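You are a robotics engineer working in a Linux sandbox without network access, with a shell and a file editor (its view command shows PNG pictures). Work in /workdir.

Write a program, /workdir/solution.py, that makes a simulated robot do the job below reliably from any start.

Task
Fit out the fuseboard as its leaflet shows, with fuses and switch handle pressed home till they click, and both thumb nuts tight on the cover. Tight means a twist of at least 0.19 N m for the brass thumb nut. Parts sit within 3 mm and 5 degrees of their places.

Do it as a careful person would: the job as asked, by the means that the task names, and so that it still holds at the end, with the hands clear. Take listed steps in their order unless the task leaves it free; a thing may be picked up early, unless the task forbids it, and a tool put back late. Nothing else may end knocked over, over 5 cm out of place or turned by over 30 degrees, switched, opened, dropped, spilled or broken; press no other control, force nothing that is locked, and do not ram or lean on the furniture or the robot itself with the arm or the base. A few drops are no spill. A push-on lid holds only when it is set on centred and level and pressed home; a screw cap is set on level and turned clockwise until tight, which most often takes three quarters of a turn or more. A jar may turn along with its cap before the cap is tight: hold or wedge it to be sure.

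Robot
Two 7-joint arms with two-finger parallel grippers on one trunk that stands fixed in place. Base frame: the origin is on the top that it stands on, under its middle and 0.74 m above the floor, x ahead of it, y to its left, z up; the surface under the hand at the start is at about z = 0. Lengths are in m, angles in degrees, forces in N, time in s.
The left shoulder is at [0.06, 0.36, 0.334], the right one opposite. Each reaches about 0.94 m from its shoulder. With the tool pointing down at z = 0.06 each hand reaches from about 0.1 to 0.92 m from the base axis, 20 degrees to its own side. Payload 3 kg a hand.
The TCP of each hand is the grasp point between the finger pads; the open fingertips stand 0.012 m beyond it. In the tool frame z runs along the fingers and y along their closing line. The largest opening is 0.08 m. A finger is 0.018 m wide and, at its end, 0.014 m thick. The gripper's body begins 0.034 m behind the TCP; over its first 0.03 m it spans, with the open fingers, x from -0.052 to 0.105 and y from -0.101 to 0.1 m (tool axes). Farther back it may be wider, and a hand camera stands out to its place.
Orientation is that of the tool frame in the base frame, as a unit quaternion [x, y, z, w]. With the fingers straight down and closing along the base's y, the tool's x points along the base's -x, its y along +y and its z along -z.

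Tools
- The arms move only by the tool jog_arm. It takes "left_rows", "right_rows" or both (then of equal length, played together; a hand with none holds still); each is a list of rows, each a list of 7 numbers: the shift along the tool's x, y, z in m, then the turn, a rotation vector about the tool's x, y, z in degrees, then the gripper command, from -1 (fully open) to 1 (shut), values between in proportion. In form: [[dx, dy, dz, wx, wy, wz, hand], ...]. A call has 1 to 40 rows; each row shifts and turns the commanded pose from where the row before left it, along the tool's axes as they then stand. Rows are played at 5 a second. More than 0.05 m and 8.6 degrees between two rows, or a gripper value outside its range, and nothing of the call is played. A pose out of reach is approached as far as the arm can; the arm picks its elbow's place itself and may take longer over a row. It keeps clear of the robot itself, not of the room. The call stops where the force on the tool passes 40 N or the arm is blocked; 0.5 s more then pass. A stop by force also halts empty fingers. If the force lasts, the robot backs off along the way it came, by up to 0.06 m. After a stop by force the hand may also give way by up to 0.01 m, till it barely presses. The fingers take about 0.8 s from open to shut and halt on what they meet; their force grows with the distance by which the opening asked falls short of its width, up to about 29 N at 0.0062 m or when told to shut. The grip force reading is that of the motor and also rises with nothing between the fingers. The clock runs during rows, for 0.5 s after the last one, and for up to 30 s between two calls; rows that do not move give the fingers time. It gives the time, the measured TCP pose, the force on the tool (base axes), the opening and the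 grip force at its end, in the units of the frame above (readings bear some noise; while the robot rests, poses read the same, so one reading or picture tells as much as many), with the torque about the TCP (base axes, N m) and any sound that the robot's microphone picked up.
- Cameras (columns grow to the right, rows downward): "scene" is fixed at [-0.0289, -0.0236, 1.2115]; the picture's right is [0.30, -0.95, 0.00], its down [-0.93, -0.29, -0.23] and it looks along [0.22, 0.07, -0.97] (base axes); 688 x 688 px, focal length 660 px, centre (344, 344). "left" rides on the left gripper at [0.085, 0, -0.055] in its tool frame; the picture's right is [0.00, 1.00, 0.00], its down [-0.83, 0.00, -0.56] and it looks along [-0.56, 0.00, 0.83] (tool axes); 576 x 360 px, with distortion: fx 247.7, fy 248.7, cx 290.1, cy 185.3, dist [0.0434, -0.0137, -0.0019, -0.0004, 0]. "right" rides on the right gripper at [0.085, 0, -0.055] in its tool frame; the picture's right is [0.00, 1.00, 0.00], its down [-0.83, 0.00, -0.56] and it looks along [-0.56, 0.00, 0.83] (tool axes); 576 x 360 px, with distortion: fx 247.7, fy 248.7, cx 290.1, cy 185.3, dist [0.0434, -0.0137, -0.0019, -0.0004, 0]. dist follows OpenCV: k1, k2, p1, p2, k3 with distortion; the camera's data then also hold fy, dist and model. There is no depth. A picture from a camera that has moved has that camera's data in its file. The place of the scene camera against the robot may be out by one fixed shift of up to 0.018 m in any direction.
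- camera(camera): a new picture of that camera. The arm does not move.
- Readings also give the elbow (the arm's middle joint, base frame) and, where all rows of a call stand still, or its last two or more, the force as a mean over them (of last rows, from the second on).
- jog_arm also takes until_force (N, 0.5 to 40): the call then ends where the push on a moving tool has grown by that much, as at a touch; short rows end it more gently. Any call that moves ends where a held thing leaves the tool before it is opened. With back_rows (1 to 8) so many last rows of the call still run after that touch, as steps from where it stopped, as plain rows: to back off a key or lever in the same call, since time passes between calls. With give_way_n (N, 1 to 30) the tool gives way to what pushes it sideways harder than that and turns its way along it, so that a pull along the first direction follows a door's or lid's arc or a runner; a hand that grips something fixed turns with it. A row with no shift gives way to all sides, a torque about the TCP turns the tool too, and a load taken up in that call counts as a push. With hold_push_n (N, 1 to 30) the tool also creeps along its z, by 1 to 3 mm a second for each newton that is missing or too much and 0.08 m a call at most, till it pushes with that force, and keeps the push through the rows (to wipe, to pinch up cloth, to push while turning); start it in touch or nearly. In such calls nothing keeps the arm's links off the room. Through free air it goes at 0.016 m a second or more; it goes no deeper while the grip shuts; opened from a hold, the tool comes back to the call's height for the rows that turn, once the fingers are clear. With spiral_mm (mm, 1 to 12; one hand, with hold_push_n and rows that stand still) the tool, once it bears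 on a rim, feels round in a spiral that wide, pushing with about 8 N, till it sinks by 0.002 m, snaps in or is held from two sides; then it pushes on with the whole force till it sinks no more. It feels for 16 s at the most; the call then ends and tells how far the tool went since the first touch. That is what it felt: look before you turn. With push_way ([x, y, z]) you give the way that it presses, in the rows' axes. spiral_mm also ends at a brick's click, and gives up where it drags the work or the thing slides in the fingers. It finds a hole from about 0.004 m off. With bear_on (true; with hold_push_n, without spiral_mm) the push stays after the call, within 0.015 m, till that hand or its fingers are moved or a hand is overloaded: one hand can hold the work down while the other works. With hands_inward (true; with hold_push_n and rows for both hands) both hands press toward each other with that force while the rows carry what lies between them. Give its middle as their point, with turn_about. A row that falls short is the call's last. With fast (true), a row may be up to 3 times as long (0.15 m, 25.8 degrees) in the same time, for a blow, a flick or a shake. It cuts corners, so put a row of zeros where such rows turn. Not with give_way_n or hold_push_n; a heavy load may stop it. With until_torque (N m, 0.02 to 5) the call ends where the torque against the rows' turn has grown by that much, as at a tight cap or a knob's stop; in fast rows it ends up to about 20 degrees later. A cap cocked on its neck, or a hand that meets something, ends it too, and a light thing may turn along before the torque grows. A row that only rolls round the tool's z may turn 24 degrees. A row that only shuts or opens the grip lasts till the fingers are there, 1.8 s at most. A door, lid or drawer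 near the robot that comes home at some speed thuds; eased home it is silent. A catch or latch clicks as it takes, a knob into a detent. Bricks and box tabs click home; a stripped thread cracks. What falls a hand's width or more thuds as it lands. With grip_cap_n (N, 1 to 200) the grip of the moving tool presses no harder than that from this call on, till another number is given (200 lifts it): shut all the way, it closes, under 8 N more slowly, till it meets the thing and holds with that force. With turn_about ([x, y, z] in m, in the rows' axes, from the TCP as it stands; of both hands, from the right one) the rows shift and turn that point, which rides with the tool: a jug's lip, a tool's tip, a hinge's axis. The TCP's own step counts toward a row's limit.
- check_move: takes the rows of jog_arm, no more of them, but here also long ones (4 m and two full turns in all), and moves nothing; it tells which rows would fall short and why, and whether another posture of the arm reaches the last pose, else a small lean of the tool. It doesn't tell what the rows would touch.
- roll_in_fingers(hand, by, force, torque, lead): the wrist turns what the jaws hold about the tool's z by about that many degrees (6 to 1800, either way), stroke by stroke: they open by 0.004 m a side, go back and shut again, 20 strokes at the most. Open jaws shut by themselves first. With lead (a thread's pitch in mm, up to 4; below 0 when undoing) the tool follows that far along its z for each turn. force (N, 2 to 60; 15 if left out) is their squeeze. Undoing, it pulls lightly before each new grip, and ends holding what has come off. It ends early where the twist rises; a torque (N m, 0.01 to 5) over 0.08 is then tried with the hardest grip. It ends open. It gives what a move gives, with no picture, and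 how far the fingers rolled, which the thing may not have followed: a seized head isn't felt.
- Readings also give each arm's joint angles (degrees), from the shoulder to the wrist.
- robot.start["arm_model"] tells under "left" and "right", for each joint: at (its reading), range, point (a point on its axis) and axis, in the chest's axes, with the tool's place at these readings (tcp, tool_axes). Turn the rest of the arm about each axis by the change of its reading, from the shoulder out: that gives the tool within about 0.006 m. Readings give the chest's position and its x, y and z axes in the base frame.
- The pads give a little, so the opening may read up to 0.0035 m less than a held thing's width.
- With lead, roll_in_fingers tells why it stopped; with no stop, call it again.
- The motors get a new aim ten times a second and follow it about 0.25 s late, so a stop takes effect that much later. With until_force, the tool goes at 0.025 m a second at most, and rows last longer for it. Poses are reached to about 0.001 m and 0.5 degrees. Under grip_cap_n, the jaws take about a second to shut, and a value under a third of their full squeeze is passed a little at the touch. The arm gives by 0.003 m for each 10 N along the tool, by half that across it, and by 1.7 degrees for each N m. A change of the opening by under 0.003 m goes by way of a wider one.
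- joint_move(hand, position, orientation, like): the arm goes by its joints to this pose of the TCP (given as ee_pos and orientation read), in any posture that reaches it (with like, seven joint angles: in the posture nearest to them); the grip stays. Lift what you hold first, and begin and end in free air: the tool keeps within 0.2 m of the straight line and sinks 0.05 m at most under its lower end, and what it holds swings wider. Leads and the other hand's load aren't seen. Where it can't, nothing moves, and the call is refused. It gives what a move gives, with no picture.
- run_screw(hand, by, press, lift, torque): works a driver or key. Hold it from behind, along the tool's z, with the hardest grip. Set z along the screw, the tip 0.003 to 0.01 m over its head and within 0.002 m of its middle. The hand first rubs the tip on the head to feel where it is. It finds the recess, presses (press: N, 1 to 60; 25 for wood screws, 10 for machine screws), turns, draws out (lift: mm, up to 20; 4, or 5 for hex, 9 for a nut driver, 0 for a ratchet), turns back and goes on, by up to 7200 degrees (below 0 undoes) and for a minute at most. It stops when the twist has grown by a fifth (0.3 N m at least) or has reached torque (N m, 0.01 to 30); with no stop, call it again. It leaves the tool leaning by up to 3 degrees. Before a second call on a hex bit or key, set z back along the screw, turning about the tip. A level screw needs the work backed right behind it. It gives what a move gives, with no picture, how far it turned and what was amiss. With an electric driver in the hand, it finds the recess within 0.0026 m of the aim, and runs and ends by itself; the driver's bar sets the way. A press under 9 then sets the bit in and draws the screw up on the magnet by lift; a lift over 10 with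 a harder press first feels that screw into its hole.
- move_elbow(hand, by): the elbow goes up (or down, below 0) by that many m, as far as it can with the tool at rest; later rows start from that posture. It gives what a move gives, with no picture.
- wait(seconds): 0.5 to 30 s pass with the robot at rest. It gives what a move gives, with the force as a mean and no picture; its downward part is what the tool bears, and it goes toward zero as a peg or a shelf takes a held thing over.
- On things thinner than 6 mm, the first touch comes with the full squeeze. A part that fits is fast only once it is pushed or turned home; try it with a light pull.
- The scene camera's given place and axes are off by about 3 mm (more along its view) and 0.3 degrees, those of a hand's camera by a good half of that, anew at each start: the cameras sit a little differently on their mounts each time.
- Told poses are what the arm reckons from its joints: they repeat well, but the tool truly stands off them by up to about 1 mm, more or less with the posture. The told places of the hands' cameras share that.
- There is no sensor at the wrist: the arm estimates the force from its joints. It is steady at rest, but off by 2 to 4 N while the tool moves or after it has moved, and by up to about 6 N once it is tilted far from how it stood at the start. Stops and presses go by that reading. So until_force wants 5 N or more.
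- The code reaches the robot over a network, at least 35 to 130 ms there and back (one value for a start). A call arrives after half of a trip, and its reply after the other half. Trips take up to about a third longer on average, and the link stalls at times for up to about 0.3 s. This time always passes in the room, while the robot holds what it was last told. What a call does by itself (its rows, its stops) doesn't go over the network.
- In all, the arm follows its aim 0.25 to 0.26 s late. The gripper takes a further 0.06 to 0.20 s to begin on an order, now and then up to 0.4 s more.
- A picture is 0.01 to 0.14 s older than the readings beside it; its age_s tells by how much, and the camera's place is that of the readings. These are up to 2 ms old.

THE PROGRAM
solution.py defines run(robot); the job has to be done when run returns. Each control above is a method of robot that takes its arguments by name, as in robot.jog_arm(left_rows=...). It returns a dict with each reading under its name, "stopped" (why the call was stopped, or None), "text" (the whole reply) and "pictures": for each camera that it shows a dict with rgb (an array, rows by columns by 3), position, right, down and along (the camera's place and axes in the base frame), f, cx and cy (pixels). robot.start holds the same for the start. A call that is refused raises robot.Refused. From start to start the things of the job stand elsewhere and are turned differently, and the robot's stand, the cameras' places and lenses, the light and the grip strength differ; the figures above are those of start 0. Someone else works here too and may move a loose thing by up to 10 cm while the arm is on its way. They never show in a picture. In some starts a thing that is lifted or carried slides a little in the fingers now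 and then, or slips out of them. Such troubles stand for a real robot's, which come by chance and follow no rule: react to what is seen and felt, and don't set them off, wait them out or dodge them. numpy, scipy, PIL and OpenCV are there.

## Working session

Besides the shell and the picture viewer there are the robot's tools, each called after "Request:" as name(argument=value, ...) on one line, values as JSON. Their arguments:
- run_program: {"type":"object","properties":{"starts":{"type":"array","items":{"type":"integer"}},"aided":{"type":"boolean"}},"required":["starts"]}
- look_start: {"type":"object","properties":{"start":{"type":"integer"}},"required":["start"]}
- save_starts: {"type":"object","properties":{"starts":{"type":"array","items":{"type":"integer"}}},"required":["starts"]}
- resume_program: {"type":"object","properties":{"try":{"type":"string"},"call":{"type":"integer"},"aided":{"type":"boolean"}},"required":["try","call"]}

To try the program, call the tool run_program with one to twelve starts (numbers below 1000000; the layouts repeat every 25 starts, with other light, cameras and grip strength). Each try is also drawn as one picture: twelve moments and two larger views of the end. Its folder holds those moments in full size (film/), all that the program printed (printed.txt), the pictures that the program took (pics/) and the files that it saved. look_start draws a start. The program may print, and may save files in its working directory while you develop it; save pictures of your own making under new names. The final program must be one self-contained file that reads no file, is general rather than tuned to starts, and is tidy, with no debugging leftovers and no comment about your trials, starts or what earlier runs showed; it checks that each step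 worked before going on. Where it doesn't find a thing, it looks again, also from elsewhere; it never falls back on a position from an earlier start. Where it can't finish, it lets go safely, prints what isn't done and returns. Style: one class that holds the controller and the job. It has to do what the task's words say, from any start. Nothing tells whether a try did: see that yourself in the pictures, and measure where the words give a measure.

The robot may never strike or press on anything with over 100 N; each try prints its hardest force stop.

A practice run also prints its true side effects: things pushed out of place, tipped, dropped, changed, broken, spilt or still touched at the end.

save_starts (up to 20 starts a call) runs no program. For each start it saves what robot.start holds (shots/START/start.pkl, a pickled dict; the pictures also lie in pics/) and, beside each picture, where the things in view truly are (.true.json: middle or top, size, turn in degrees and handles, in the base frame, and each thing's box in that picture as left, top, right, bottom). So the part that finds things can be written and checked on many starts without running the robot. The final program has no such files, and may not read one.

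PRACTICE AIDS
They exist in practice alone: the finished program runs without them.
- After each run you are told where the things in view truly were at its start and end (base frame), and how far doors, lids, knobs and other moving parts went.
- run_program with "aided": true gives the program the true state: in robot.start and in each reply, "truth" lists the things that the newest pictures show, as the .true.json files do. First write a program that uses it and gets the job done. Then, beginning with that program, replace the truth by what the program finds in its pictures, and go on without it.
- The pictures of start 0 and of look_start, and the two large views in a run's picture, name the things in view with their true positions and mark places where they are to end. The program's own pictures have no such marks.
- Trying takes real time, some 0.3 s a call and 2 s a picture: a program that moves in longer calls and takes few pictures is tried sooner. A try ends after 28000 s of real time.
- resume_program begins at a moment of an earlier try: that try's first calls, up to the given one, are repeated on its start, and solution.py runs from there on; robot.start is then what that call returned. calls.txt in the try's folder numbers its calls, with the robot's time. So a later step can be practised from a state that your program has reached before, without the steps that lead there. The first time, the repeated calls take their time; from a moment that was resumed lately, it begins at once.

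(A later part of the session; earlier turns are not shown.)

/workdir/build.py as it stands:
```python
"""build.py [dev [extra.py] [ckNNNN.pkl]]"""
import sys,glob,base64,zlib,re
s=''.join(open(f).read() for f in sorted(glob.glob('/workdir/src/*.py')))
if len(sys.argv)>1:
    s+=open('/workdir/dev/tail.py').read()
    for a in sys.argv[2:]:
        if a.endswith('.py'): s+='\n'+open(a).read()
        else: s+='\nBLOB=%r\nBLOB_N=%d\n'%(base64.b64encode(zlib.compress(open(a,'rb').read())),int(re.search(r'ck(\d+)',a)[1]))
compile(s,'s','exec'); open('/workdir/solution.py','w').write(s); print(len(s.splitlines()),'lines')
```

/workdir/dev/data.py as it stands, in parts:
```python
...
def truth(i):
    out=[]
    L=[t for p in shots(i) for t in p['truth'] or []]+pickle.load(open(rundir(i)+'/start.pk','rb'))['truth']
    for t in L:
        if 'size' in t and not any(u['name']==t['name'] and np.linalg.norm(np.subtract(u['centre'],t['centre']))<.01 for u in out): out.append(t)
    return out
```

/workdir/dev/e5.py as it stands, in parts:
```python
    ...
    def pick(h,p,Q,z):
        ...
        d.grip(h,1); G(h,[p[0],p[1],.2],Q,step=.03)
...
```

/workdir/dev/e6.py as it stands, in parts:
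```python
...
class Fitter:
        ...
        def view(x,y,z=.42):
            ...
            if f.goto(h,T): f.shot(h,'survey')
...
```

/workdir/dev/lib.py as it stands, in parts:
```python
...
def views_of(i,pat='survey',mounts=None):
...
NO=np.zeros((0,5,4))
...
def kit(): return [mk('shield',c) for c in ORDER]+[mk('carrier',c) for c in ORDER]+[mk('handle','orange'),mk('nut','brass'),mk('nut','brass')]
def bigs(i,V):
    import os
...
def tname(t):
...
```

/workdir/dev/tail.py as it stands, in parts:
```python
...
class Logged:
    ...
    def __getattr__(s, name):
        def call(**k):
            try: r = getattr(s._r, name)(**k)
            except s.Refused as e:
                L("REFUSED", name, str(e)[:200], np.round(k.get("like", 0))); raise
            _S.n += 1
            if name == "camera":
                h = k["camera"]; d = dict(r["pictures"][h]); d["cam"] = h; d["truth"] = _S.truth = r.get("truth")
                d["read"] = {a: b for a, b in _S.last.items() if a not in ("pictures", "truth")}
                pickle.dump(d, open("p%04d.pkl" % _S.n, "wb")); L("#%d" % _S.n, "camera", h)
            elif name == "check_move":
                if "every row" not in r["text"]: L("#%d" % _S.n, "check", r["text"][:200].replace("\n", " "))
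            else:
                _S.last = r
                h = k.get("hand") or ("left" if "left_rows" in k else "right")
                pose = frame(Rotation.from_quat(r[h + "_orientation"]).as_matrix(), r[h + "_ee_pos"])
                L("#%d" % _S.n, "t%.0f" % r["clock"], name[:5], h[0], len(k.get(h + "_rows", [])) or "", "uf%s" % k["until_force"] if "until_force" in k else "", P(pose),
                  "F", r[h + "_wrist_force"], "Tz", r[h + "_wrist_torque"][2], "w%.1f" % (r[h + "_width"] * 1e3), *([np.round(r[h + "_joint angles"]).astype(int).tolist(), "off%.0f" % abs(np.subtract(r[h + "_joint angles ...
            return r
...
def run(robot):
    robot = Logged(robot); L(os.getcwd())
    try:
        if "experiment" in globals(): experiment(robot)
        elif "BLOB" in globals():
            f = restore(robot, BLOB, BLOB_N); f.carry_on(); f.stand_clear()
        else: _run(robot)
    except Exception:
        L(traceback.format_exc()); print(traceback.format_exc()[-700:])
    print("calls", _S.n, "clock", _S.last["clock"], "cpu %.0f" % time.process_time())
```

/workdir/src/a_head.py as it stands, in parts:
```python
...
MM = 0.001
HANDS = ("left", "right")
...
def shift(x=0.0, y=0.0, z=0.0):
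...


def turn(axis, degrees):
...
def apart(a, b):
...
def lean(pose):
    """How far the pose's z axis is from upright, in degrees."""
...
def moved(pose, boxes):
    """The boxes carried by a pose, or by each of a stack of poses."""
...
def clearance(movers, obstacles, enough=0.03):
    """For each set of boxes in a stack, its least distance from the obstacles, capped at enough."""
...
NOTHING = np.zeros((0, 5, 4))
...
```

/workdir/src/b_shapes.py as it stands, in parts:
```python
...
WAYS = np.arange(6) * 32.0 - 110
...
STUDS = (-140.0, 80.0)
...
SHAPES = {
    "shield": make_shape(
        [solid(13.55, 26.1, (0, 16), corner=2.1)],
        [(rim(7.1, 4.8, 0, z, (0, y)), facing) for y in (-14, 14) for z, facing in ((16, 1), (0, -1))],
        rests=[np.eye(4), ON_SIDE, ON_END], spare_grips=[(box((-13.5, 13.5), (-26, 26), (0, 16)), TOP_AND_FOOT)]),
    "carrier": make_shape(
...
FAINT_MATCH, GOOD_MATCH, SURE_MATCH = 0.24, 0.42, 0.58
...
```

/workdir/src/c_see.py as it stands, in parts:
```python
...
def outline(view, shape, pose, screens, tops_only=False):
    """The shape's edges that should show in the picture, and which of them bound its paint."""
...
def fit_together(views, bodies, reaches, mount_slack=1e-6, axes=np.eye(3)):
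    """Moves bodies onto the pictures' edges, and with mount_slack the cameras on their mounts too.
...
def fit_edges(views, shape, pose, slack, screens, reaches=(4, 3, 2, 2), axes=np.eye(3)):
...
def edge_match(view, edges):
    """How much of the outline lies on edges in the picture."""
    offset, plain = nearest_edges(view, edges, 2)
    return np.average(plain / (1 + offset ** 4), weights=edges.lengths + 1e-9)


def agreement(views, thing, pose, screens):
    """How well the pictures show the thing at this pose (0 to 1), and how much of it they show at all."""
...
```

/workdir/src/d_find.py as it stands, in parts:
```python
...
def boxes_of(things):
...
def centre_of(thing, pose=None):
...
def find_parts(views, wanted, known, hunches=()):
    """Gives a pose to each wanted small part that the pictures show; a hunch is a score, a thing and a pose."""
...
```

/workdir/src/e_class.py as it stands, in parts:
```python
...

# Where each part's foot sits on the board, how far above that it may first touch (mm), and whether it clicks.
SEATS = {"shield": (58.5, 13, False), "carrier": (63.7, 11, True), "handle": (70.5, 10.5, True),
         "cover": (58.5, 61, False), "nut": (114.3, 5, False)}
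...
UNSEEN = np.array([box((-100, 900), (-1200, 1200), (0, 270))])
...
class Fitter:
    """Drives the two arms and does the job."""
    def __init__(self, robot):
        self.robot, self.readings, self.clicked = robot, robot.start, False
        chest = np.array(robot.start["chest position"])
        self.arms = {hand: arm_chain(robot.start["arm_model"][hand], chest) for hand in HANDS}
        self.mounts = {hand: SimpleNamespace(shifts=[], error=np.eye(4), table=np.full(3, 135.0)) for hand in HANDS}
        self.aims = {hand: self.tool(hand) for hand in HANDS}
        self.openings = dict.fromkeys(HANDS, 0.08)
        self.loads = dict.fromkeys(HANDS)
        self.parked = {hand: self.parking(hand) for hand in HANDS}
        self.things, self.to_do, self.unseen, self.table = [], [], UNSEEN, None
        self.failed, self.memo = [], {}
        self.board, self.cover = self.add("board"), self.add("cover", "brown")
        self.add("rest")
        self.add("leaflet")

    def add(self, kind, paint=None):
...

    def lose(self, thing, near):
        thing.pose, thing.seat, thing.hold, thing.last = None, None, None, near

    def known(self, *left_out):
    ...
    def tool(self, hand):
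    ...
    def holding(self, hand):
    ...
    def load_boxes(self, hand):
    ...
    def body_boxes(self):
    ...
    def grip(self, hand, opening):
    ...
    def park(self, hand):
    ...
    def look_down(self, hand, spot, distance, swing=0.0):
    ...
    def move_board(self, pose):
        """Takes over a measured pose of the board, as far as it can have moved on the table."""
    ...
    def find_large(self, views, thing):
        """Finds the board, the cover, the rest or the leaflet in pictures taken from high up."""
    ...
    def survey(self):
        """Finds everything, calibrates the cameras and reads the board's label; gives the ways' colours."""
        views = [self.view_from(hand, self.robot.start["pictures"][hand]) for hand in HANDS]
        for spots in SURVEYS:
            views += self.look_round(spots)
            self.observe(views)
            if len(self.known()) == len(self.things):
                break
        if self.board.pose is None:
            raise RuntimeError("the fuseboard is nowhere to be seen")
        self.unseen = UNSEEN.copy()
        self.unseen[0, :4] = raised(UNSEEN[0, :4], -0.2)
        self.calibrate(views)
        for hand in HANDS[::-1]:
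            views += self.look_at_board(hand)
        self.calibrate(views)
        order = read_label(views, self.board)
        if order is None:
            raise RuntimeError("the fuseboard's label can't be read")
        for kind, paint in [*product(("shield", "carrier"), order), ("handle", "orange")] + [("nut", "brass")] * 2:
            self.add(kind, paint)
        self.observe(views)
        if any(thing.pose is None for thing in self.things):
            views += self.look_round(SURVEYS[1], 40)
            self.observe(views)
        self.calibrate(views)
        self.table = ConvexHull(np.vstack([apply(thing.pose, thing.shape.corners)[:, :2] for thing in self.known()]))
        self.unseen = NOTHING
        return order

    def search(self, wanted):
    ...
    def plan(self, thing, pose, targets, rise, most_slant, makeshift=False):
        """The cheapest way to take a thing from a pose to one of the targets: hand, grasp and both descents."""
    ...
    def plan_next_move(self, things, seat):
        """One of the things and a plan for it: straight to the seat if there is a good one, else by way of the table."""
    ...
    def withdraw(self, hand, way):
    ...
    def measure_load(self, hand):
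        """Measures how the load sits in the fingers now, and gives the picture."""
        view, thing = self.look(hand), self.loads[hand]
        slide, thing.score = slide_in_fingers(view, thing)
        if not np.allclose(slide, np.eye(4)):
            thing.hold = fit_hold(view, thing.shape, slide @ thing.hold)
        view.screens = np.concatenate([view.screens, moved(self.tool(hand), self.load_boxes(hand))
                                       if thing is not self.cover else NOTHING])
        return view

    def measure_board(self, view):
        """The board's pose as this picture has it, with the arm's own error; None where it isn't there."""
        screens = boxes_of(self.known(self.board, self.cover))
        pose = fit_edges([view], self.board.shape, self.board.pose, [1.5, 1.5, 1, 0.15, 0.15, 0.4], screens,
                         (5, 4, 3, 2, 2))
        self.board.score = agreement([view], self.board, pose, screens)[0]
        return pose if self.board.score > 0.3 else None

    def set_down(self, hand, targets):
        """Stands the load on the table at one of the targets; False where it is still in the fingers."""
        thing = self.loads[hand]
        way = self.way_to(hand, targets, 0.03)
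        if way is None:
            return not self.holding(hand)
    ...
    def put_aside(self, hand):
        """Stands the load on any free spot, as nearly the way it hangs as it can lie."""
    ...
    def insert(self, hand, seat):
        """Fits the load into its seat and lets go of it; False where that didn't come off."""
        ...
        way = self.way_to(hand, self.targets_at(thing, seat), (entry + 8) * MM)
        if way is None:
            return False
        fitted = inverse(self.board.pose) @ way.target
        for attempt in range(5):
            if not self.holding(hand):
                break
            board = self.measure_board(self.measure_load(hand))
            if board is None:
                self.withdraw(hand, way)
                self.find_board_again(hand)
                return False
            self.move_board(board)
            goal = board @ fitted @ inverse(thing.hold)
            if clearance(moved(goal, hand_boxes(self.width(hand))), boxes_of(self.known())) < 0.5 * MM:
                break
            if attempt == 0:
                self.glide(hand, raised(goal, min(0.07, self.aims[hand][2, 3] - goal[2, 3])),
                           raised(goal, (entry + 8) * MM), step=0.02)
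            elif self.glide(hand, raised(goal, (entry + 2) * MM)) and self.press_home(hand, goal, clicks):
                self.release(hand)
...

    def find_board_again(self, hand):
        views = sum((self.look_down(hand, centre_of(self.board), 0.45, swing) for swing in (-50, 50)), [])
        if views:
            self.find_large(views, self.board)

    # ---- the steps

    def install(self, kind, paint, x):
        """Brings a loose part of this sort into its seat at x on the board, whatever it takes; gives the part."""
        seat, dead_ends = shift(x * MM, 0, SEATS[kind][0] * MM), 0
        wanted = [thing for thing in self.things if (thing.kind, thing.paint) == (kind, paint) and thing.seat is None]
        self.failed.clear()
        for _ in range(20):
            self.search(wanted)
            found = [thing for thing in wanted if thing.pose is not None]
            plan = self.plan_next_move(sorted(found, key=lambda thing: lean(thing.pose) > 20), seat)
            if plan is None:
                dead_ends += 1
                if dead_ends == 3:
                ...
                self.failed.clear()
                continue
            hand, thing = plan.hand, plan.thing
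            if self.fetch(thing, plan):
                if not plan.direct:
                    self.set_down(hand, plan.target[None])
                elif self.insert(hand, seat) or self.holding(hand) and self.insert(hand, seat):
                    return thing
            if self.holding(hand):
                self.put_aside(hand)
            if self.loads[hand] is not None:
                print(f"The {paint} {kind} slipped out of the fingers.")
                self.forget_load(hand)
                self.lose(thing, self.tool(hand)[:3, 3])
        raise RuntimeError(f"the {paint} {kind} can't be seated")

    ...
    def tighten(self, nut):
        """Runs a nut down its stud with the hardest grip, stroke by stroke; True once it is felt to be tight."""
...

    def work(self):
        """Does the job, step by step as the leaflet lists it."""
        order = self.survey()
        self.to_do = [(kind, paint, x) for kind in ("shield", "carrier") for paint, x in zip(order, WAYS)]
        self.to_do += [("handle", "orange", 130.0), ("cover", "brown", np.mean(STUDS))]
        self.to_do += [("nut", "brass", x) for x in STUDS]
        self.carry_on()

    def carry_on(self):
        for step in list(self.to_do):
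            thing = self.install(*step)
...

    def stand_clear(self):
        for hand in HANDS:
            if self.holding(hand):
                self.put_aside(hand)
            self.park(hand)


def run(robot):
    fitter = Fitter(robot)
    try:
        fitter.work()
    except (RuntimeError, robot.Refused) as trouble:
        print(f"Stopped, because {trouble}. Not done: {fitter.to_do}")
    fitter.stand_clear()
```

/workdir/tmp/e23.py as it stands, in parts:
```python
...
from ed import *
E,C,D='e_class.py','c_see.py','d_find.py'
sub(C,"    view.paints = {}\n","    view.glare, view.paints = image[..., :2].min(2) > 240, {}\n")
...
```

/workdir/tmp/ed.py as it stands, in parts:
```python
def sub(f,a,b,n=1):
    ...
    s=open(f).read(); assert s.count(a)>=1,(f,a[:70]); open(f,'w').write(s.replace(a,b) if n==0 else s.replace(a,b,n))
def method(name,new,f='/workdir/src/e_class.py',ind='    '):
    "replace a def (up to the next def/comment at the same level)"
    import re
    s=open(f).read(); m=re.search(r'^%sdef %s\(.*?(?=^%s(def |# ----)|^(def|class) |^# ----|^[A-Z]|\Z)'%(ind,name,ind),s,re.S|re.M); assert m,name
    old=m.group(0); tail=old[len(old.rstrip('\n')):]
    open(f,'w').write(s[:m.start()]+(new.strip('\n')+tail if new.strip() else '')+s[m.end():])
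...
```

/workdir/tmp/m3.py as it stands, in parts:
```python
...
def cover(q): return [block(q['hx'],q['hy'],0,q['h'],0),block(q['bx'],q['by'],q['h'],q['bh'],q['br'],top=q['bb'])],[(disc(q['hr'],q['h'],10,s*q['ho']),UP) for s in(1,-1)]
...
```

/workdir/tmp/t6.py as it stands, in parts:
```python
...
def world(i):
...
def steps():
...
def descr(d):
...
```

View /workdir/tmp/a.png

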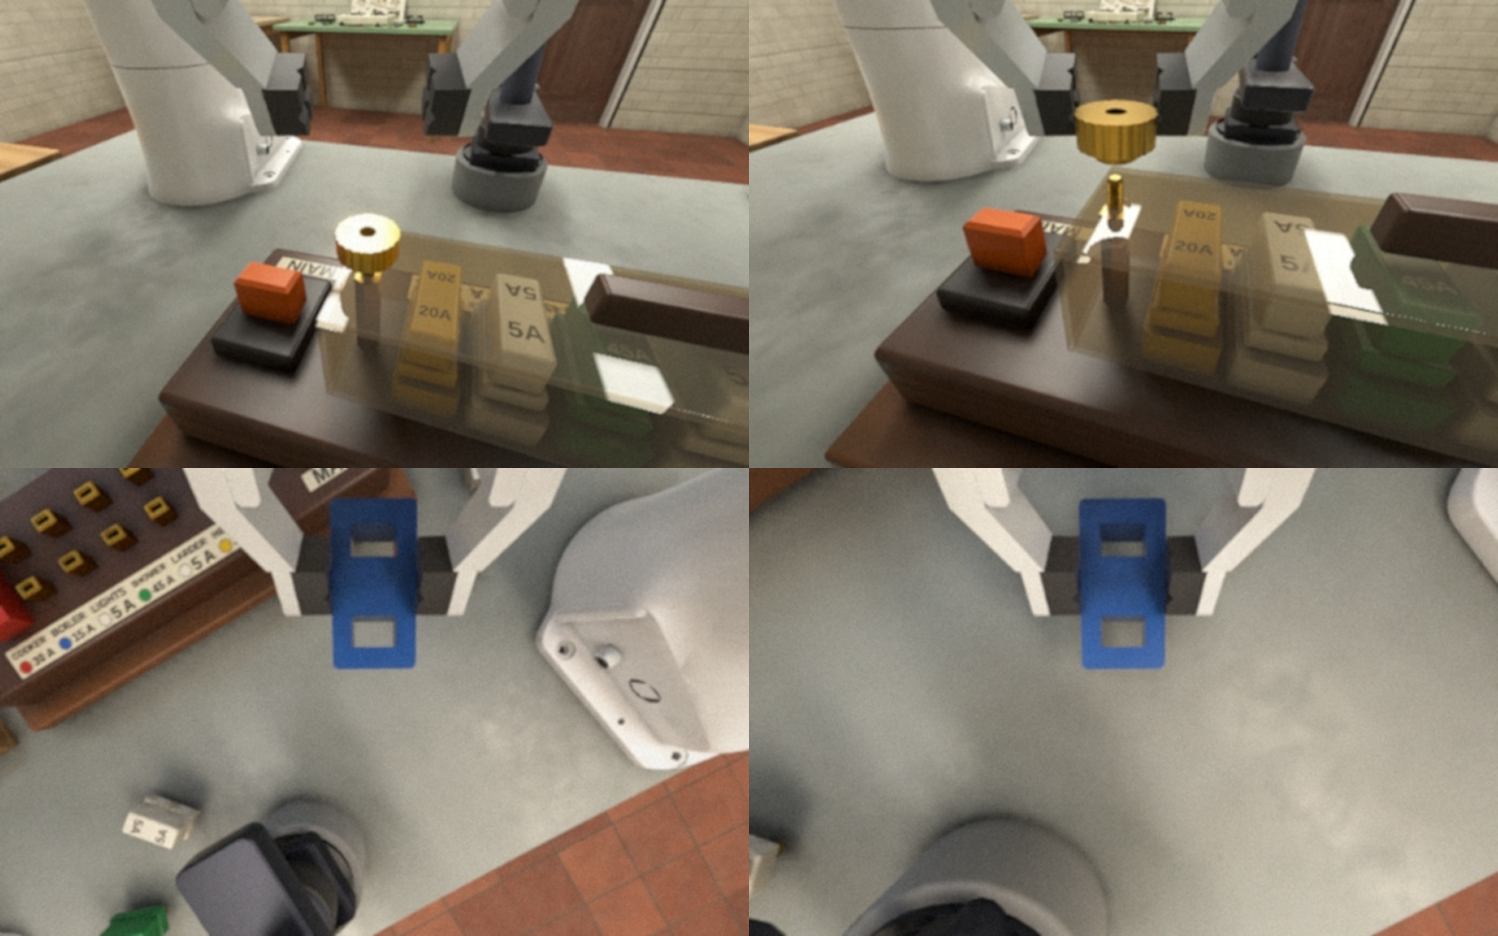

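```bash
cd /workdir; export OMP_NUM_THREADS=1 OPENBLAS_NUM_THREADS=1; python - <<'E'
import sys; sys.path.insert(0,'tmp')
from ed import *
sub('c_see.py','return np.average(plain / (1 + offset ** 4), weights=edges.lengths + 1e-9)','return plain / (1 + offset ** 4) @ edges.lengths / (edges.lengths.sum() + 1e-9)')
E
python tmp/w7.py
```

```text
476:  | 0.39 share 0.52 2846px wrong [0.25 0.36 0.18 0.35 0.11] [ 2.  -0.1  5.8]  | 0.00 share 0.00 0px wrong [0. 0. 0. 0. 0.] [0. 0. 0.]
478:  | 0.44 share 0.48 2812px wrong [0.19 0.41 0.08 0.38 0.02] [-0.1 -0.8 -1.8]  | 0.00 share 0.00 0px wrong [0.   0.   0.03 0.   0.01] [0. 0. 0.]
516:  | 0.36 share 0.28 1687px wrong [0.19 0.18 0.2  0.17 0.06] [-0.9  0.6 -0.5]  | 0.38 share 0.20 1292px wrong [0.23 0.19 0.16 0.19 0.06] [-0.8  0.5  0.2]
533:  | 0.62 share 0.22 1541px wrong [0.2  0.39 0.17 0.48 0.05] [ 1.7 -0.2 -0.2]  | 0.69 share 0.10 687px wrong [0.14 0.57 0.05 0.57 0.06] [ 1.5  0.3 -0.6]
607:  | 0.39 share 0.23 1394px wrong [0.17 0.19 0.13 0.1  0.07] [0.2 1.3 0.1]  | 0.43 share 0.14 933px wrong [0.21 0.19 0.06 0.06 0.09] [0.3 1.8 0.9]
609:  | 0.32 share 0.20 1485px wrong [0.14 0.15 0.06 0.09 0.05] [ 0.3  0.8 -1. ]  | 0.30 share 0.12 1010px wrong [0.15 0.14 0.03 0.06 0.04] [ 0.6  0.8 -1.4]
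```

View /workdir/tmp/a.png

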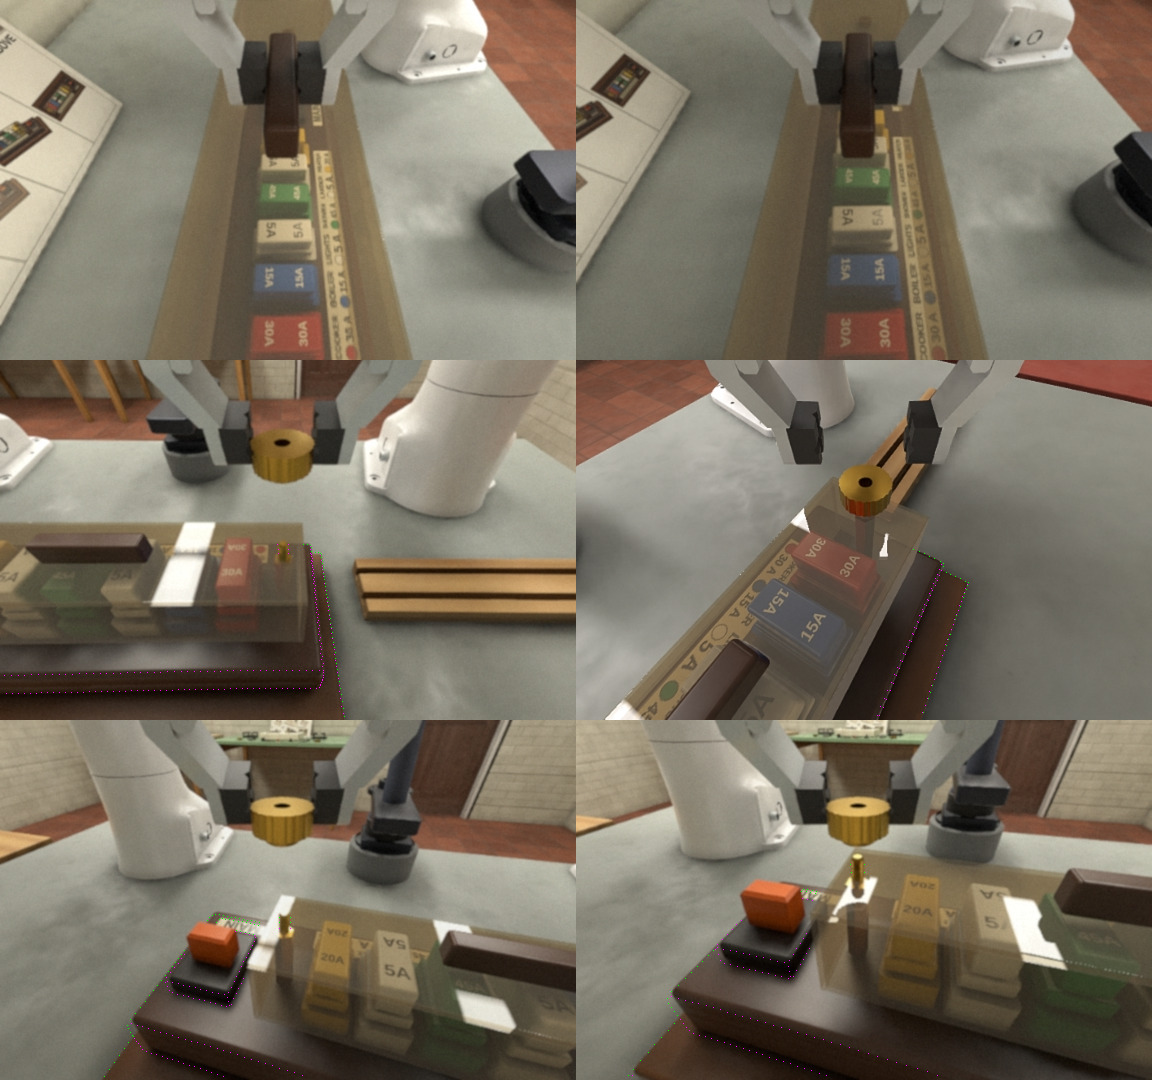

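```bash
cd /workdir; export OMP_NUM_THREADS=1 OPENBLAS_NUM_THREADS=1; cp -r src tmp/src_bak3; cat > tmp/e24.py <<'E'
import sys; sys.path.insert(0,'tmp')
from ed import *
method('measure_board','''
    def measure_board(self, view):
        """The board's pose as this picture has it, with the arm's own error; None where it doesn't seem to be there.

        The cover hides the board while it is in the hand; the last measure holds then.
        """
        if self.cover.hold is not None:
            return self.board.pose
        board, screens = self.board, boxes_of(self.known(self.board, self.cover))
        pose = fit_edges([view], board.shape, board.pose, [1.5, 1.5, 1, 0.15, 0.15, 0.4], screens, (5, 4, 3, 2, 2))
        board.score = edge_match(view, outline(view, board.shape, pose, screens))
        return pose if board.score > self.least_board_match and abs(pose[2, 3]) < 4 * MM else None
''')
method('find_board_again','''
    def find_board_again(self, hand):
        """Looks for the board from high up; if it hasn't moved, poorer pictures of it will do from now on."""
        board, before = self.board, self.board.pose
        self.grip(hand, 0.0)
        views = [view for swing in (-50, 50) for view in self.look_down(hand, centre_of(board), 0.45, swing)]
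        if views:
            self.find_large(views, board)
        old, new = (agreement(views, board, pose, NOTHING)[0] for pose in (before, board.pose))
        if new < old + 0.03 or apart(before, board.pose) > 0.15:
            self.move_board(before)
            self.least_board_match *= 0.6
''')
sub('e_class.py','''        view.screens = np.concatenate([view.screens, moved(self.tool(hand), self.load_boxes(hand))
                                       if thing is not self.cover else NOTHING])''','''        view.screens = np.concatenate([view.screens, moved(self.tool(hand), self.load_boxes(hand))])''')
sub('e_class.py','''            if board is None:
                self.withdraw(hand, way)
                self.find_board_again(hand)
                return False
''','''            if board is None:
                break
''')
sub('e_class.py','''            if self.holding(hand):
                self.put_aside(hand)
            if self.loads[hand] is not None:''','''            if self.holding(hand):
                self.put_aside(hand)
                if plan.direct and self.loads[hand] is None:
                    self.find_board_again(hand)
            if self.loads[hand] is not None:''')
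sub('e_class.py','''        self.things, self.to_do, self.unseen, self.table = [], [], UNSEEN, None
        self.failed, self.memo = [], {}
''','''        self.things, self.to_do, self.colours, self.unseen, self.table = [], dict(STEPS), {}, UNSEEN, None
        self.failed, self.memo, self.least_board_match = [], {}, FAINT_MATCH
''')
sub('e_class.py','''# Where each part's foot sits''','''# The steps in the leaflet's order: the kind of part, and where along the board it goes (mm).
STEPS = {**{f"the {kind} of way {way}": (kind, x) for kind in ("shield", "carrier") for way, x in enumerate(WAYS, 1)},
         "the switch handle": ("handle", 130.0), "the cover": ("cover", np.mean(STUDS)),
         "the first thumb nut": ("nut", STUDS[0]), "the second thumb nut": ("nut", STUDS[1])}
# Shields and carriers have the colours that the board's label gives for their ways.
OWN_PAINTS = {"handle": "orange", "cover": "brown", "nut": "brass"}
# Where each part's foot sits''')
sub('e_class.py','''        """Finds everything, calibrates the cameras and reads the board's label; gives the ways' colours."""''','''        """Finds everything, calibrates the cameras and reads the ways' colours off the board's label."""''')
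sub('e_class.py','''        for kind, paint in [*product(("shield", "carrier"), order), ("handle", "orange")] + [("nut", "brass")] * 2:
            self.add(kind, paint)
''','''        self.colours = dict(zip(WAYS, order))
        for kind, x in STEPS.values():
            if kind != "cover":
                self.add(kind, self.paint_for(kind, x))
''')
sub('e_class.py','''        self.unseen = NOTHING
        return order
''','''        self.unseen = NOTHING
''')
sub('e_class.py','self.add("cover", "brown")','self.add("cover", OWN_PAINTS["cover"])')
sub('e_class.py','''    def lose(self, thing, near):''','''    def paint_for(self, kind, x):
        return OWN_PAINTS.get(kind) or self.colours[x]

    def lose(self, thing, near):''')
sub('e_class.py','''    def install(self, kind, paint, x):
        """Brings a loose part of this sort into its seat at x on the board, whatever it takes; gives the part."""
        seat, dead_ends = shift(x * MM, 0, SEATS[kind][0] * MM), 0
''','''    def install(self, kind, x):
        """Brings a loose part of the right colour into its seat at x on the board, and gives the part."""
        paint, seat, dead_ends = self.paint_for(kind, x), shift(x * MM, 0, SEATS[kind][0] * MM), 0
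''')
method('work','''
    def work(self):
        """Does the job step by step; a step stays on the list till it is seen or felt to be done."""
        if not self.colours:
            self.survey()
        for name, step in list(self.to_do.items()):
            part = self.install(*step)
            if part.kind != "nut" or self.tighten(part) or part.seat is None and self.tighten(self.install(*step)):
                del self.to_do[name]
''')
method('carry_on','')
s=open('src/e_class.py').read()
s=s[:s.index('    def stand_clear(self):')]+'''    def stand_clear(self):
        """Puts down whatever is still in the fingers and takes both arms out to the sides."""
        for hand in HANDS:
            if self.holding(hand):
                self.put_aside(hand)
        for hand in HANDS * 2:
            self.park(hand)


def run(robot):
    fitter = Fitter(robot)
    for phase in (fitter.work, fitter.stand_clear):
        try:
            phase()
        except (RuntimeError, robot.Refused) as trouble:
            print(f"Stopped, because {trouble}.")
    print("Not done: " + ", ".join(fitter.to_do) + "." if fitter.to_do else "The fuseboard is fitted out.")
'''
open('src/e_class.py','w').write(s)
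sub('/workdir/dev/tail.py','f.carry_on(); f.stand_clear()','f.work(); f.stand_clear(); print(f.to_do)')
sub('/workdir/dev/tail.py','''"w%.1f" % (r[h + "_width"] * 1e3),''','''"w%.1f" % (r[h + "_width"] * 1e3), "g%.0f" % r[h + "_finger_force"],''')
E
python tmp/e24.py; sed -n '/def work/,$p' src/e_class.py; python build.py dev
cat > tmp/t3.py <<'E'
import sys; sys.path.insert(0,'dev')
from lib import *
for i in map(int,sys.argv[1:]):
    t=time.time(); V,M=views_of(i); T=truth(i); B=bigs(i,V); W=kit()
    B[0].pose=fit_together(V,[(SHAPES['board'],B[0].pose,[5,5,.01,.01,.01,4],NO)],(5,4,3,3,2,2),[1.5,1.5,2.5,.3,.3,.3])[0]
    t=time.time(); C=find_parts(V,W,B); s='%2d %.0fs n=%d '%(i,time.time()-t,len(C)); errs=[]
    for w in W:
        if w.pose is None: s+=' MISSING %s %s'%(w.paint,w.kind); continue
        tr=[x for x in T if tname(x)==(w.kind,w.paint)]
        d=[np.linalg.norm(centre_of(w)-x['centre']) for x in tr]; k=int(np.argmin(d)) if d else 0
        if not d or (d[k]>.006 and w.kind=='nut' and len(tr)<2): s+=' (%s %.2f ?)'%(w.kind,w.score); continue
        if d[k]>.005 or abs(lean(w.pose)-tr[k]['tilt'])>10: s+=' BAD %s %s d=%.0f lean %.0f/%.0f sc %.2f;'%(w.paint,w.kind,d[k]*1000,lean(w.pose),tr[k]['tilt'],w.score)
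        errs.append(d[k]*1000)
    false=[c[0] for c in C if min(np.linalg.norm(centre_of(c[1],c[2])-centre_of(w)) for w in W if w.pose is not None)>.025]
    s+=' err %.1f/%.1f low '%(np.median(errs),max(errs))+' '.join('%s-%s %.2f'%(w.paint,w.kind,w.score) for w in sorted(W,key=lambda w:w.score)[:2])+' false %.2f'%max(false+[0])
    print(s,flush=True)
E
(nice -n 19 python tmp/t3.py $(seq 0 12) > tmp/o1.txt 2>&1 &) ; (nice -n 19 python tmp/t3.py $(seq 13 24) > tmp/o2.txt 2>&1 &); sleep 400; cat tmp/o1.txt tmp/o2.txt
```

```text
    def work(self):
        """Does the job step by step; a step stays on the list till it is seen or felt to be done."""
        if not self.colours:
            self.survey()
        for name, step in list(self.to_do.items()):
            part = self.install(*step)
            if part.kind != "nut" or self.tighten(part) or part.seat is None and self.tighten(self.install(*step)):
                del self.to_do[name]

    def stand_clear(self):
        """Puts down whatever is still in the fingers and takes both arms out to the sides."""
        for hand in HANDS:
            if self.holding(hand):
                self.put_aside(hand)
        for hand in HANDS * 2:
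            self.park(hand)


def run(robot):
    fitter = Fitter(robot)
    for phase in (fitter.work, fitter.stand_clear):
        try:
            phase()
        except (RuntimeError, robot.Refused) as trouble:
            print(f"Stopped, because {trouble}.")
    print("Not done: " + ", ".join(fitter.to_do) + "." if fitter.to_do else "The fuseboard is fitted out.")
1870 lines
 0 19s n=356  err 0.8/1.7 low red-shield 0.64 green-shield 0.65 false 0.23
 1 18s n=347  err 0.9/1.4 low yellow-carrier 0.59 white-carrier 0.67 false 0.31
 2 19s n=382  (nut 0.85 ?) err 0.9/1.2 low yellow-carrier 0.62 red-carrier 0.71 false 0.33
 3 19s n=363  (nut 0.78 ?) err 1.4/1.7 low white-carrier 0.60 blue-carrier 0.60 false 0.30
 4 13s n=273  err 0.6/1.3 low green-carrier 0.62 white-carrier 0.72 false 0.31
 5 22s n=403  (nut 0.80 ?) err 1.2/2.0 low yellow-shield 0.48 red-shield 0.50 false 0.25
 6 14s n=279  err 1.6/2.7 low orange-handle 0.62 green-carrier 0.70 false 0.31
 7 19s n=350  err 0.8/1.2 low white-carrier 0.68 red-shield 0.71 false 0.39
 8 19s n=337  (nut 0.80 ?) err 1.1/1.9 low white-carrier 0.66 green-shield 0.68 false 0.31
 9 15s n=294  (nut 0.76 ?) err 1.8/2.9 low green-shield 0.46 red-carrier 0.48 false 0.36
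10 17s n=275  (nut 0.83 ?) err 1.7/2.2 low white-carrier 0.71 white-carrier 0.72 false 0.24
11 21s n=342  err 0.7/1.6 low green-carrier 0.57 blue-carrier 0.64 false 0.33
12 20s n=330  (nut 0.79 ?) err 1.8/2.1 low white-carrier 0.59 green-shield 0.68 false 0.39
13 17s n=325  err 0.8/1.4 low brass-nut 0.59 blue-shield 0.73 false 0.39
14 23s n=397  err 1.0/1.6 low yellow-carrier 0.67 green-carrier 0.73 false 0.27
15 17s n=347  err 0.9/1.4 low white-carrier 0.62 white-carrier 0.68 false 0.34
16 18s n=343  err 1.0/1.5 low green-carrier 0.71 blue-shield 0.73 false 0.33
17 18s n=384  (nut 0.77 ?) err 1.7/2.8 low green-shield 0.60 white-carrier 0.60 false 0.23
18 13s n=283  err 0.7/1.2 low blue-shield 0.67 green-shield 0.70 false 0.23
19 17s n=351  err 0.8/1.3 low white-carrier 0.64 white-carrier 0.65 false 0.34
20 19s n=347  (nut 0.78 ?) err 1.0/1.2 low green-carrier 0.63 blue-shield 0.67 false 0.39
21 18s n=307  err 0.8/1.0 low yellow-carrier 0.68 blue-shield 0.68 false 0.26
22 22s n=326  err 0.9/1.6 low brass-nut 0.57 white-carrier 0.71 false 0.31
23 29s n=419  (nut 0.79 ?) err 0.7/0.9 low brass-nut 0.63 white-carrier 0.64 false 0.30
24 23s n=394  err 1.5/2.8 low white-carrier 0.51 blue-carrier 0.52 false 0.32
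```

```bash
cd /workdir; export OMP_NUM_THREADS=1 OPENBLAS_NUM_THREADS=1; cat > tmp/t8.py <<'E'
# dropped poses: every kind in every rest, near its first place
import sys; sys.path.insert(0,'tmp')
from t6 import *
rng=np.random.default_rng(int(sys.argv[1]))
for trial in range(int(sys.argv[2])):
    i=int(rng.integers(25)); f=world(i); S=steps(); j=int(rng.choice([0,1,2,3,4,5,6,7,8,9,10,11,12,12,12,14,15,15]))
    for k,c,seat in S[:j]:
        t=[t for t in f.things if t.kind==k and t.paint==c and t.seat is None][0]; t.seat=seat; t.pose=f.board.pose@seat
    k,c,seat=S[j]; t=[t for t in f.things if t.kind==k and t.paint==c and t.seat is None][0]
    for _ in range(100):
        r=int(rng.integers(len(t.shape.rests))); p=shift(*(t.pose[:2,3]+rng.normal(0,.04,2)))@turn('z',rng.uniform(0,360))@t.shape.rests[r]
        if clearance(moved(p,t.shape.boxes),np.concatenate([boxes_of(f.known(t)),f.body_boxes()]))>.001: break
    t.pose=p; s='%2d %s gap %.0f'%(i,k,1e3*clearance(moved(p,t.shape.boxes),np.concatenate([boxes_of(f.known(t)),f.body_boxes()]),.1)); t0=time.time()
    for n in range(5):
        d=f.plan_next_move([t],seat)
        if d is None:
            s+=' [(%.2f,%.2f) lean %.0f FAIL]'%(*t.pose[:2,3],lean(t.pose)); pickle.dump((i,j,t.pose),open(f'tmp/fail_{sys.argv[1]}_{trial}.pkl','wb')); s+=f' fail_{sys.argv[1]}_{trial}'; break
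        for h in HANDS: f.readings[h+'_joint angles']=np.degrees(d.pick.posture if h==d.hand else f.parked[h])
        if d.direct: s+=' '+descr(d); break
        s+=' [(%.2f,%.2f) l%.0f: %s l%.0f]'%(*t.pose[:2,3],lean(t.pose),descr(d),lean(d.target)); t.pose=d.target
    else: s+=' LOOP'
    print(s,'%.0fs'%(time.time()-t0),flush=True)
E
(nice -n 19 python tmp/t8.py 1 70 > tmp/o1.txt 2>&1 &)
```

```text
(no output)
```

Request:
run_program(starts=[0,20,5,9], aided=true)

```text
start 0: the program ran to its end; ended at 978 s after 598 calls; force stops 0; side effects: none; picture: runs/023_start0/film.png
truly, at the start (base frame, m): spare fuseboard middle [0.244, 0.091, 0.06], turned -121.0 degrees; red fuse shield middle [0.526, -0.385, 0.008], turned 70.0 degrees; blue fuse shield middle [0.308, -0.398, 0.008], turned 110.0 degrees; white fuse shield middle [0.144, -0.173, 0.008], turned 178.0 degrees; green fuse shield middle [0.336, -0.235, 0.008], turned -9.0 degrees; white fuse shield middle [0.452, 0.01, 0.008], turned 103.0 degrees; yellow fuse shield middle [0.496, -0.249, 0.008], turned -133.0 degrees; clear fuse cover middle [0.478, 0.371, 0.033], turned -103.0 degrees; red fuse carrier middle [0.213, 0.387, 0.02], turned 80.0 degrees; blue fuse carrier middle [0.552, 0.168, 0.02], turned -173.0 degrees; green fuse carrier middle [0.369, 0.379, 0.02], turned 172.0 degrees; white fuse carrier middle [0.285, 0.618, 0.02], turned -136.0 degrees; yellow fuse carrier middle [0.439, 0.189, 0.02], turned -150.0 degrees; main switch handle middle [0.222, -0.221, 0.012], turned 142.0 degrees; brass thumb nut middle [0.554, -0.02, 0.007], turned 96.0 degrees; brass thumb nut middle [0.438, -0.131, 0.007], turned -111.0 degrees
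truly, at the end (base frame, m): spare fuseboard middle [0.243, 0.091, 0.06], turned -122.0 degrees; red fuse shield middle [0.3, 0.185, 0.066], turned -121.0 degrees; blue fuse shield middle [0.283, 0.157, 0.066], turned -121.0 degrees; white fuse shield middle [0.233, 0.076, 0.066], turned -121.0 degrees; green fuse shield middle [0.25, 0.103, 0.066], turned -122.0 degrees; white fuse shield middle [0.267, 0.131, 0.066], turned 59.0 degrees; yellow fuse shield middle [0.217, 0.049, 0.066], turned -121.0 degrees; clear fuse cover middle [0.257, 0.116, 0.091], turned -122.0 degrees; red fuse carrier middle [0.301, 0.185, 0.083], turned 59.0 degrees; blue fuse carrier middle [0.284, 0.158, 0.083], turned -122.0 degrees; white fuse carrier middle [0.233, 0.076, 0.083], turned 58.0 degrees; green fuse carrier middle [0.25, 0.103, 0.083], turned 58.0 degrees; white fuse carrier middle [0.267, 0.13, 0.083], turned 58.0 degrees; yellow fuse carrier middle [0.217, 0.049, 0.083], turned -122.0 degrees; main switch handle middle [0.175, -0.02, 0.082], turned 58.0 degrees; brass thumb nut middle [0.201, 0.023, 0.115], turned 126.0 degrees
The fuseboard is fitted out.
calls 595 clock 977.8 cpu 105

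start 20: the program ran to its end; ended at 1146 s after 716 calls; force stops 0; side effects: none; picture: runs/023_start20/film.png
truly, at the start (base frame, m): spare fuseboard middle [0.285, -0.05, 0.06], turned -90.0 degrees; red fuse shield middle [0.335, -0.469, 0.008], turned -76.0 degrees; blue fuse shield middle [0.095, -0.041, 0.008], turned 44.0 degrees; white fuse shield middle [0.209, -0.303, 0.008], turned -14.0 degrees; green fuse shield middle [0.316, -0.4, 0.008], turned -174.0 degrees; white fuse shield middle [0.442, -0.094, 0.008], turned -163.0 degrees; yellow fuse shield middle [0.477, -0.184, 0.008], turned -22.0 degrees; clear fuse cover middle [0.343, 0.468, 0.033], turned 178.0 degrees; red fuse carrier middle [0.423, 0.127, 0.02], turned -82.0 degrees; blue fuse carrier middle [0.42, -0.006, 0.02], turned -52.0 degrees; white fuse carrier middle [0.096, 0.08, 0.02], turned 128.0 degrees; green fuse carrier middle [0.027, 0.155, 0.02], turned -21.0 degrees; white fuse carrier middle [0.406, 0.258, 0.02], turned -59.0 degrees; yellow fuse carrier middle [0.457, 0.374, 0.02], turned 140.0 degrees; main switch handle middle [0.515, -0.378, 0.012], turned 96.0 degrees; brass thumb nut middle [0.4, -0.378, 0.007], turned 20.0 degrees
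truly, at the end (base frame, m): spare fuseboard middle [0.284, -0.049, 0.06], turned -90.0 degrees; red fuse shield middle [0.285, 0.06, 0.066], turned 89.0 degrees; blue fuse shield middle [0.284, 0.029, 0.066], turned -90.0 degrees; white fuse shield middle [0.284, -0.068, 0.066], turned 90.0 degrees; green fuse shield middle [0.284, -0.035, 0.066], turned -90.0 degrees; white fuse shield middle [0.284, -0.004, 0.066], turned -90.0 degrees; yellow fuse shield middle [0.284, -0.099, 0.066], turned -90.0 degrees; clear fuse cover middle [0.285, -0.019, 0.091], turned 90.0 degrees; red fuse carrier middle [0.284, 0.06, 0.083], turned -90.0 degrees; blue fuse carrier middle [0.284, 0.029, 0.083], turned -90.0 degrees; white fuse carrier middle [0.284, -0.067, 0.083], turned -90.0 degrees; green fuse carrier middle [0.284, -0.035, 0.083], turned 90.0 degrees; white fuse carrier middle [0.284, -0.004, 0.083], turned -91.0 degrees; yellow fuse carrier middle [0.284, -0.1, 0.083], turned 89.0 degrees; main switch handle middle [0.283, -0.179, 0.082], turned -90.0 degrees; brass thumb nut middle [0.284, -0.129, 0.115], turned -72.0 degrees
The white shield slipped out of the fingers.
The yellow shield slipped out of the fingers.
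The fuseboard is fitted out.
calls 691 clock 1145.6 cpu 142

start 5: the program ran to its end; ended at 1030 s after 618 calls; force stops 0; side effects: none; picture: runs/023_start5/film.png
truly, at the start (base frame, m): spare fuseboard middle [0.34, 0.115, 0.06], turned -90.0 degrees; red fuse shield middle [0.54, -0.304, 0.008], turned 103.0 degrees; blue fuse shield middle [0.498, -0.02, 0.008], turned 31.0 degrees; white fuse shield middle [0.49, -0.137, 0.008], turned -38.0 degrees; green fuse shield middle [0.229, -0.274, 0.008], turned -110.0 degrees; white fuse shield middle [0.557, -0.053, 0.008], turned -179.0 degrees; yellow fuse shield middle [0.205, 0.092, 0.008], turned 171.0 degrees; clear fuse cover middle [0.4, 0.44, 0.033], turned -90.0 degrees; red fuse carrier middle [0.189, 0.526, 0.02], turned -91.0 degrees; blue fuse carrier middle [0.255, 0.359, 0.011], turned -124.0 degrees; white fuse carrier middle [0.239, 0.478, 0.02], turned -78.0 degrees; green fuse carrier middle [0.549, 0.351, 0.02], turned 11.0 degrees; white fuse carrier middle [0.163, 0.581, 0.02], turned -53.0 degrees; yellow fuse carrier middle [0.513, 0.144, 0.02], turned 91.0 degrees; main switch handle middle [0.462, 0.079, 0.012], turned -20.0 degrees; brass thumb nut middle [0.176, -0.167, 0.007], turned 60.0 degrees
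truly, at the end (base frame, m): spare fuseboard middle [0.34, 0.115, 0.06], turned -90.0 degrees; red fuse shield middle [0.34, 0.225, 0.066], turned -90.0 degrees; blue fuse shield middle [0.341, 0.193, 0.066], turned -90.0 degrees; white fuse shield middle [0.34, 0.097, 0.066], turned -90.0 degrees; green fuse shield middle [0.34, 0.13, 0.066], turned 90.0 degrees; white fuse shield middle [0.34, 0.161, 0.066], turned -90.0 degrees; yellow fuse shield middle [0.34, 0.066, 0.066], turned -90.0 degrees; clear fuse cover middle [0.34, 0.146, 0.09], turned -90.0 degrees; red fuse carrier middle [0.34, 0.226, 0.083], turned 89.0 degrees; blue fuse carrier middle [0.34, 0.193, 0.083], turned 90.0 degrees; white fuse carrier middle [0.34, 0.097, 0.083], turned -91.0 degrees; green fuse carrier middle [0.34, 0.13, 0.083], turned -91.0 degrees; white fuse carrier middle [0.341, 0.161, 0.083], turned 90.0 degrees; yellow fuse carrier middle [0.34, 0.065, 0.083], turned 90.0 degrees; main switch handle middle [0.34, -0.015, 0.082], turned -90.0 degrees; brass thumb nut middle [0.34, 0.035, 0.115], turned 81.0 degrees
The fuseboard is fitted out.
calls 618 clock 1030.4 cpu 129

start 9: the program ran to its end; ended at 1113 s after 689 calls; force stops 0; side effects: none; picture: runs/023_start9/film.png
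truly, at the start (base frame, m): spare fuseboard middle [0.309, 0.183, 0.06], turned -96.0 degrees; red fuse shield middle [0.606, -0.072, 0.008], turned -92.0 degrees; blue fuse shield middle [0.462, -0.068, 0.008], turned 0.0 degrees; white fuse shield middle [0.613, -0.144, 0.008], turned 68.0 degrees; white fuse shield middle [0.493, 0.21, 0.008], turned 4.0 degrees; yellow fuse shield middle [0.116, -0.066, 0.008], turned 30.0 degrees; clear fuse cover middle [0.403, 0.565, 0.033], turned -89.0 degrees; red fuse carrier middle [0.261, 0.429, 0.011], turned -140.0 degrees; blue fuse carrier middle [0.598, 0.513, 0.02], turned -54.0 degrees; white fuse carrier middle [0.099, 0.618, 0.02], turned -39.0 degrees; green fuse carrier middle [0.16, 0.741, 0.02], turned 53.0 degrees; white fuse carrier middle [0.235, 0.578, 0.02], turned 59.0 degrees; yellow fuse carrier middle [0.506, 0.366, 0.02], turned 113.0 degrees; main switch handle middle [0.456, 0.027, 0.012], turned -25.0 degrees; brass thumb nut middle [0.501, 0.077, 0.007], turned 138.0 degrees; fuseboard leaflet middle [0.688, 0.189, 0.133], turned -88.0 degrees
truly, at the end (base frame, m): spare fuseboard middle [0.308, 0.184, 0.06], turned -96.0 degrees; red fuse shield middle [0.321, 0.293, 0.066], turned 84.0 degrees; blue fuse shield middle [0.317, 0.262, 0.066], turned -97.0 degrees; white fuse shield middle [0.314, 0.23, 0.066], turned 83.0 degrees; green fuse shield middle [0.31, 0.198, 0.066], turned 84.0 degrees; white fuse shield middle [0.307, 0.166, 0.066], turned 84.0 degrees; yellow fuse shield middle [0.303, 0.134, 0.066], turned -96.0 degrees; clear fuse cover middle [0.312, 0.215, 0.09], turned 84.0 degrees; red fuse carrier middle [0.321, 0.293, 0.083], turned -96.0 degrees; blue fuse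 carrier middle [0.317, 0.261, 0.083], turned -96.0 degrees; white fuse carrier middle [0.314, 0.229, 0.083], turned 84.0 degrees; green fuse carrier middle [0.31, 0.197, 0.083], turned -96.0 degrees; white fuse carrier middle [0.307, 0.166, 0.083], turned -96.0 degrees; yellow fuse carrier middle [0.303, 0.134, 0.083], turned 84.0 degrees; main switch handle middle [0.294, 0.055, 0.082], turned -96.0 degrees; brass thumb nut middle [0.324, 0.323, 0.115], turned 131.0 degrees
truly, parts that move: white pizza box lid flap turns from 90 (shut) to 0 (open) degrees: 0 at the start, 0 to 0 on the way, 0 at the end
The red shield slipped out of the fingers.
The red carrier slipped out of the fingers.
The fuseboard is fitted out.
calls 689 clock 1113.0 cpu 142
```

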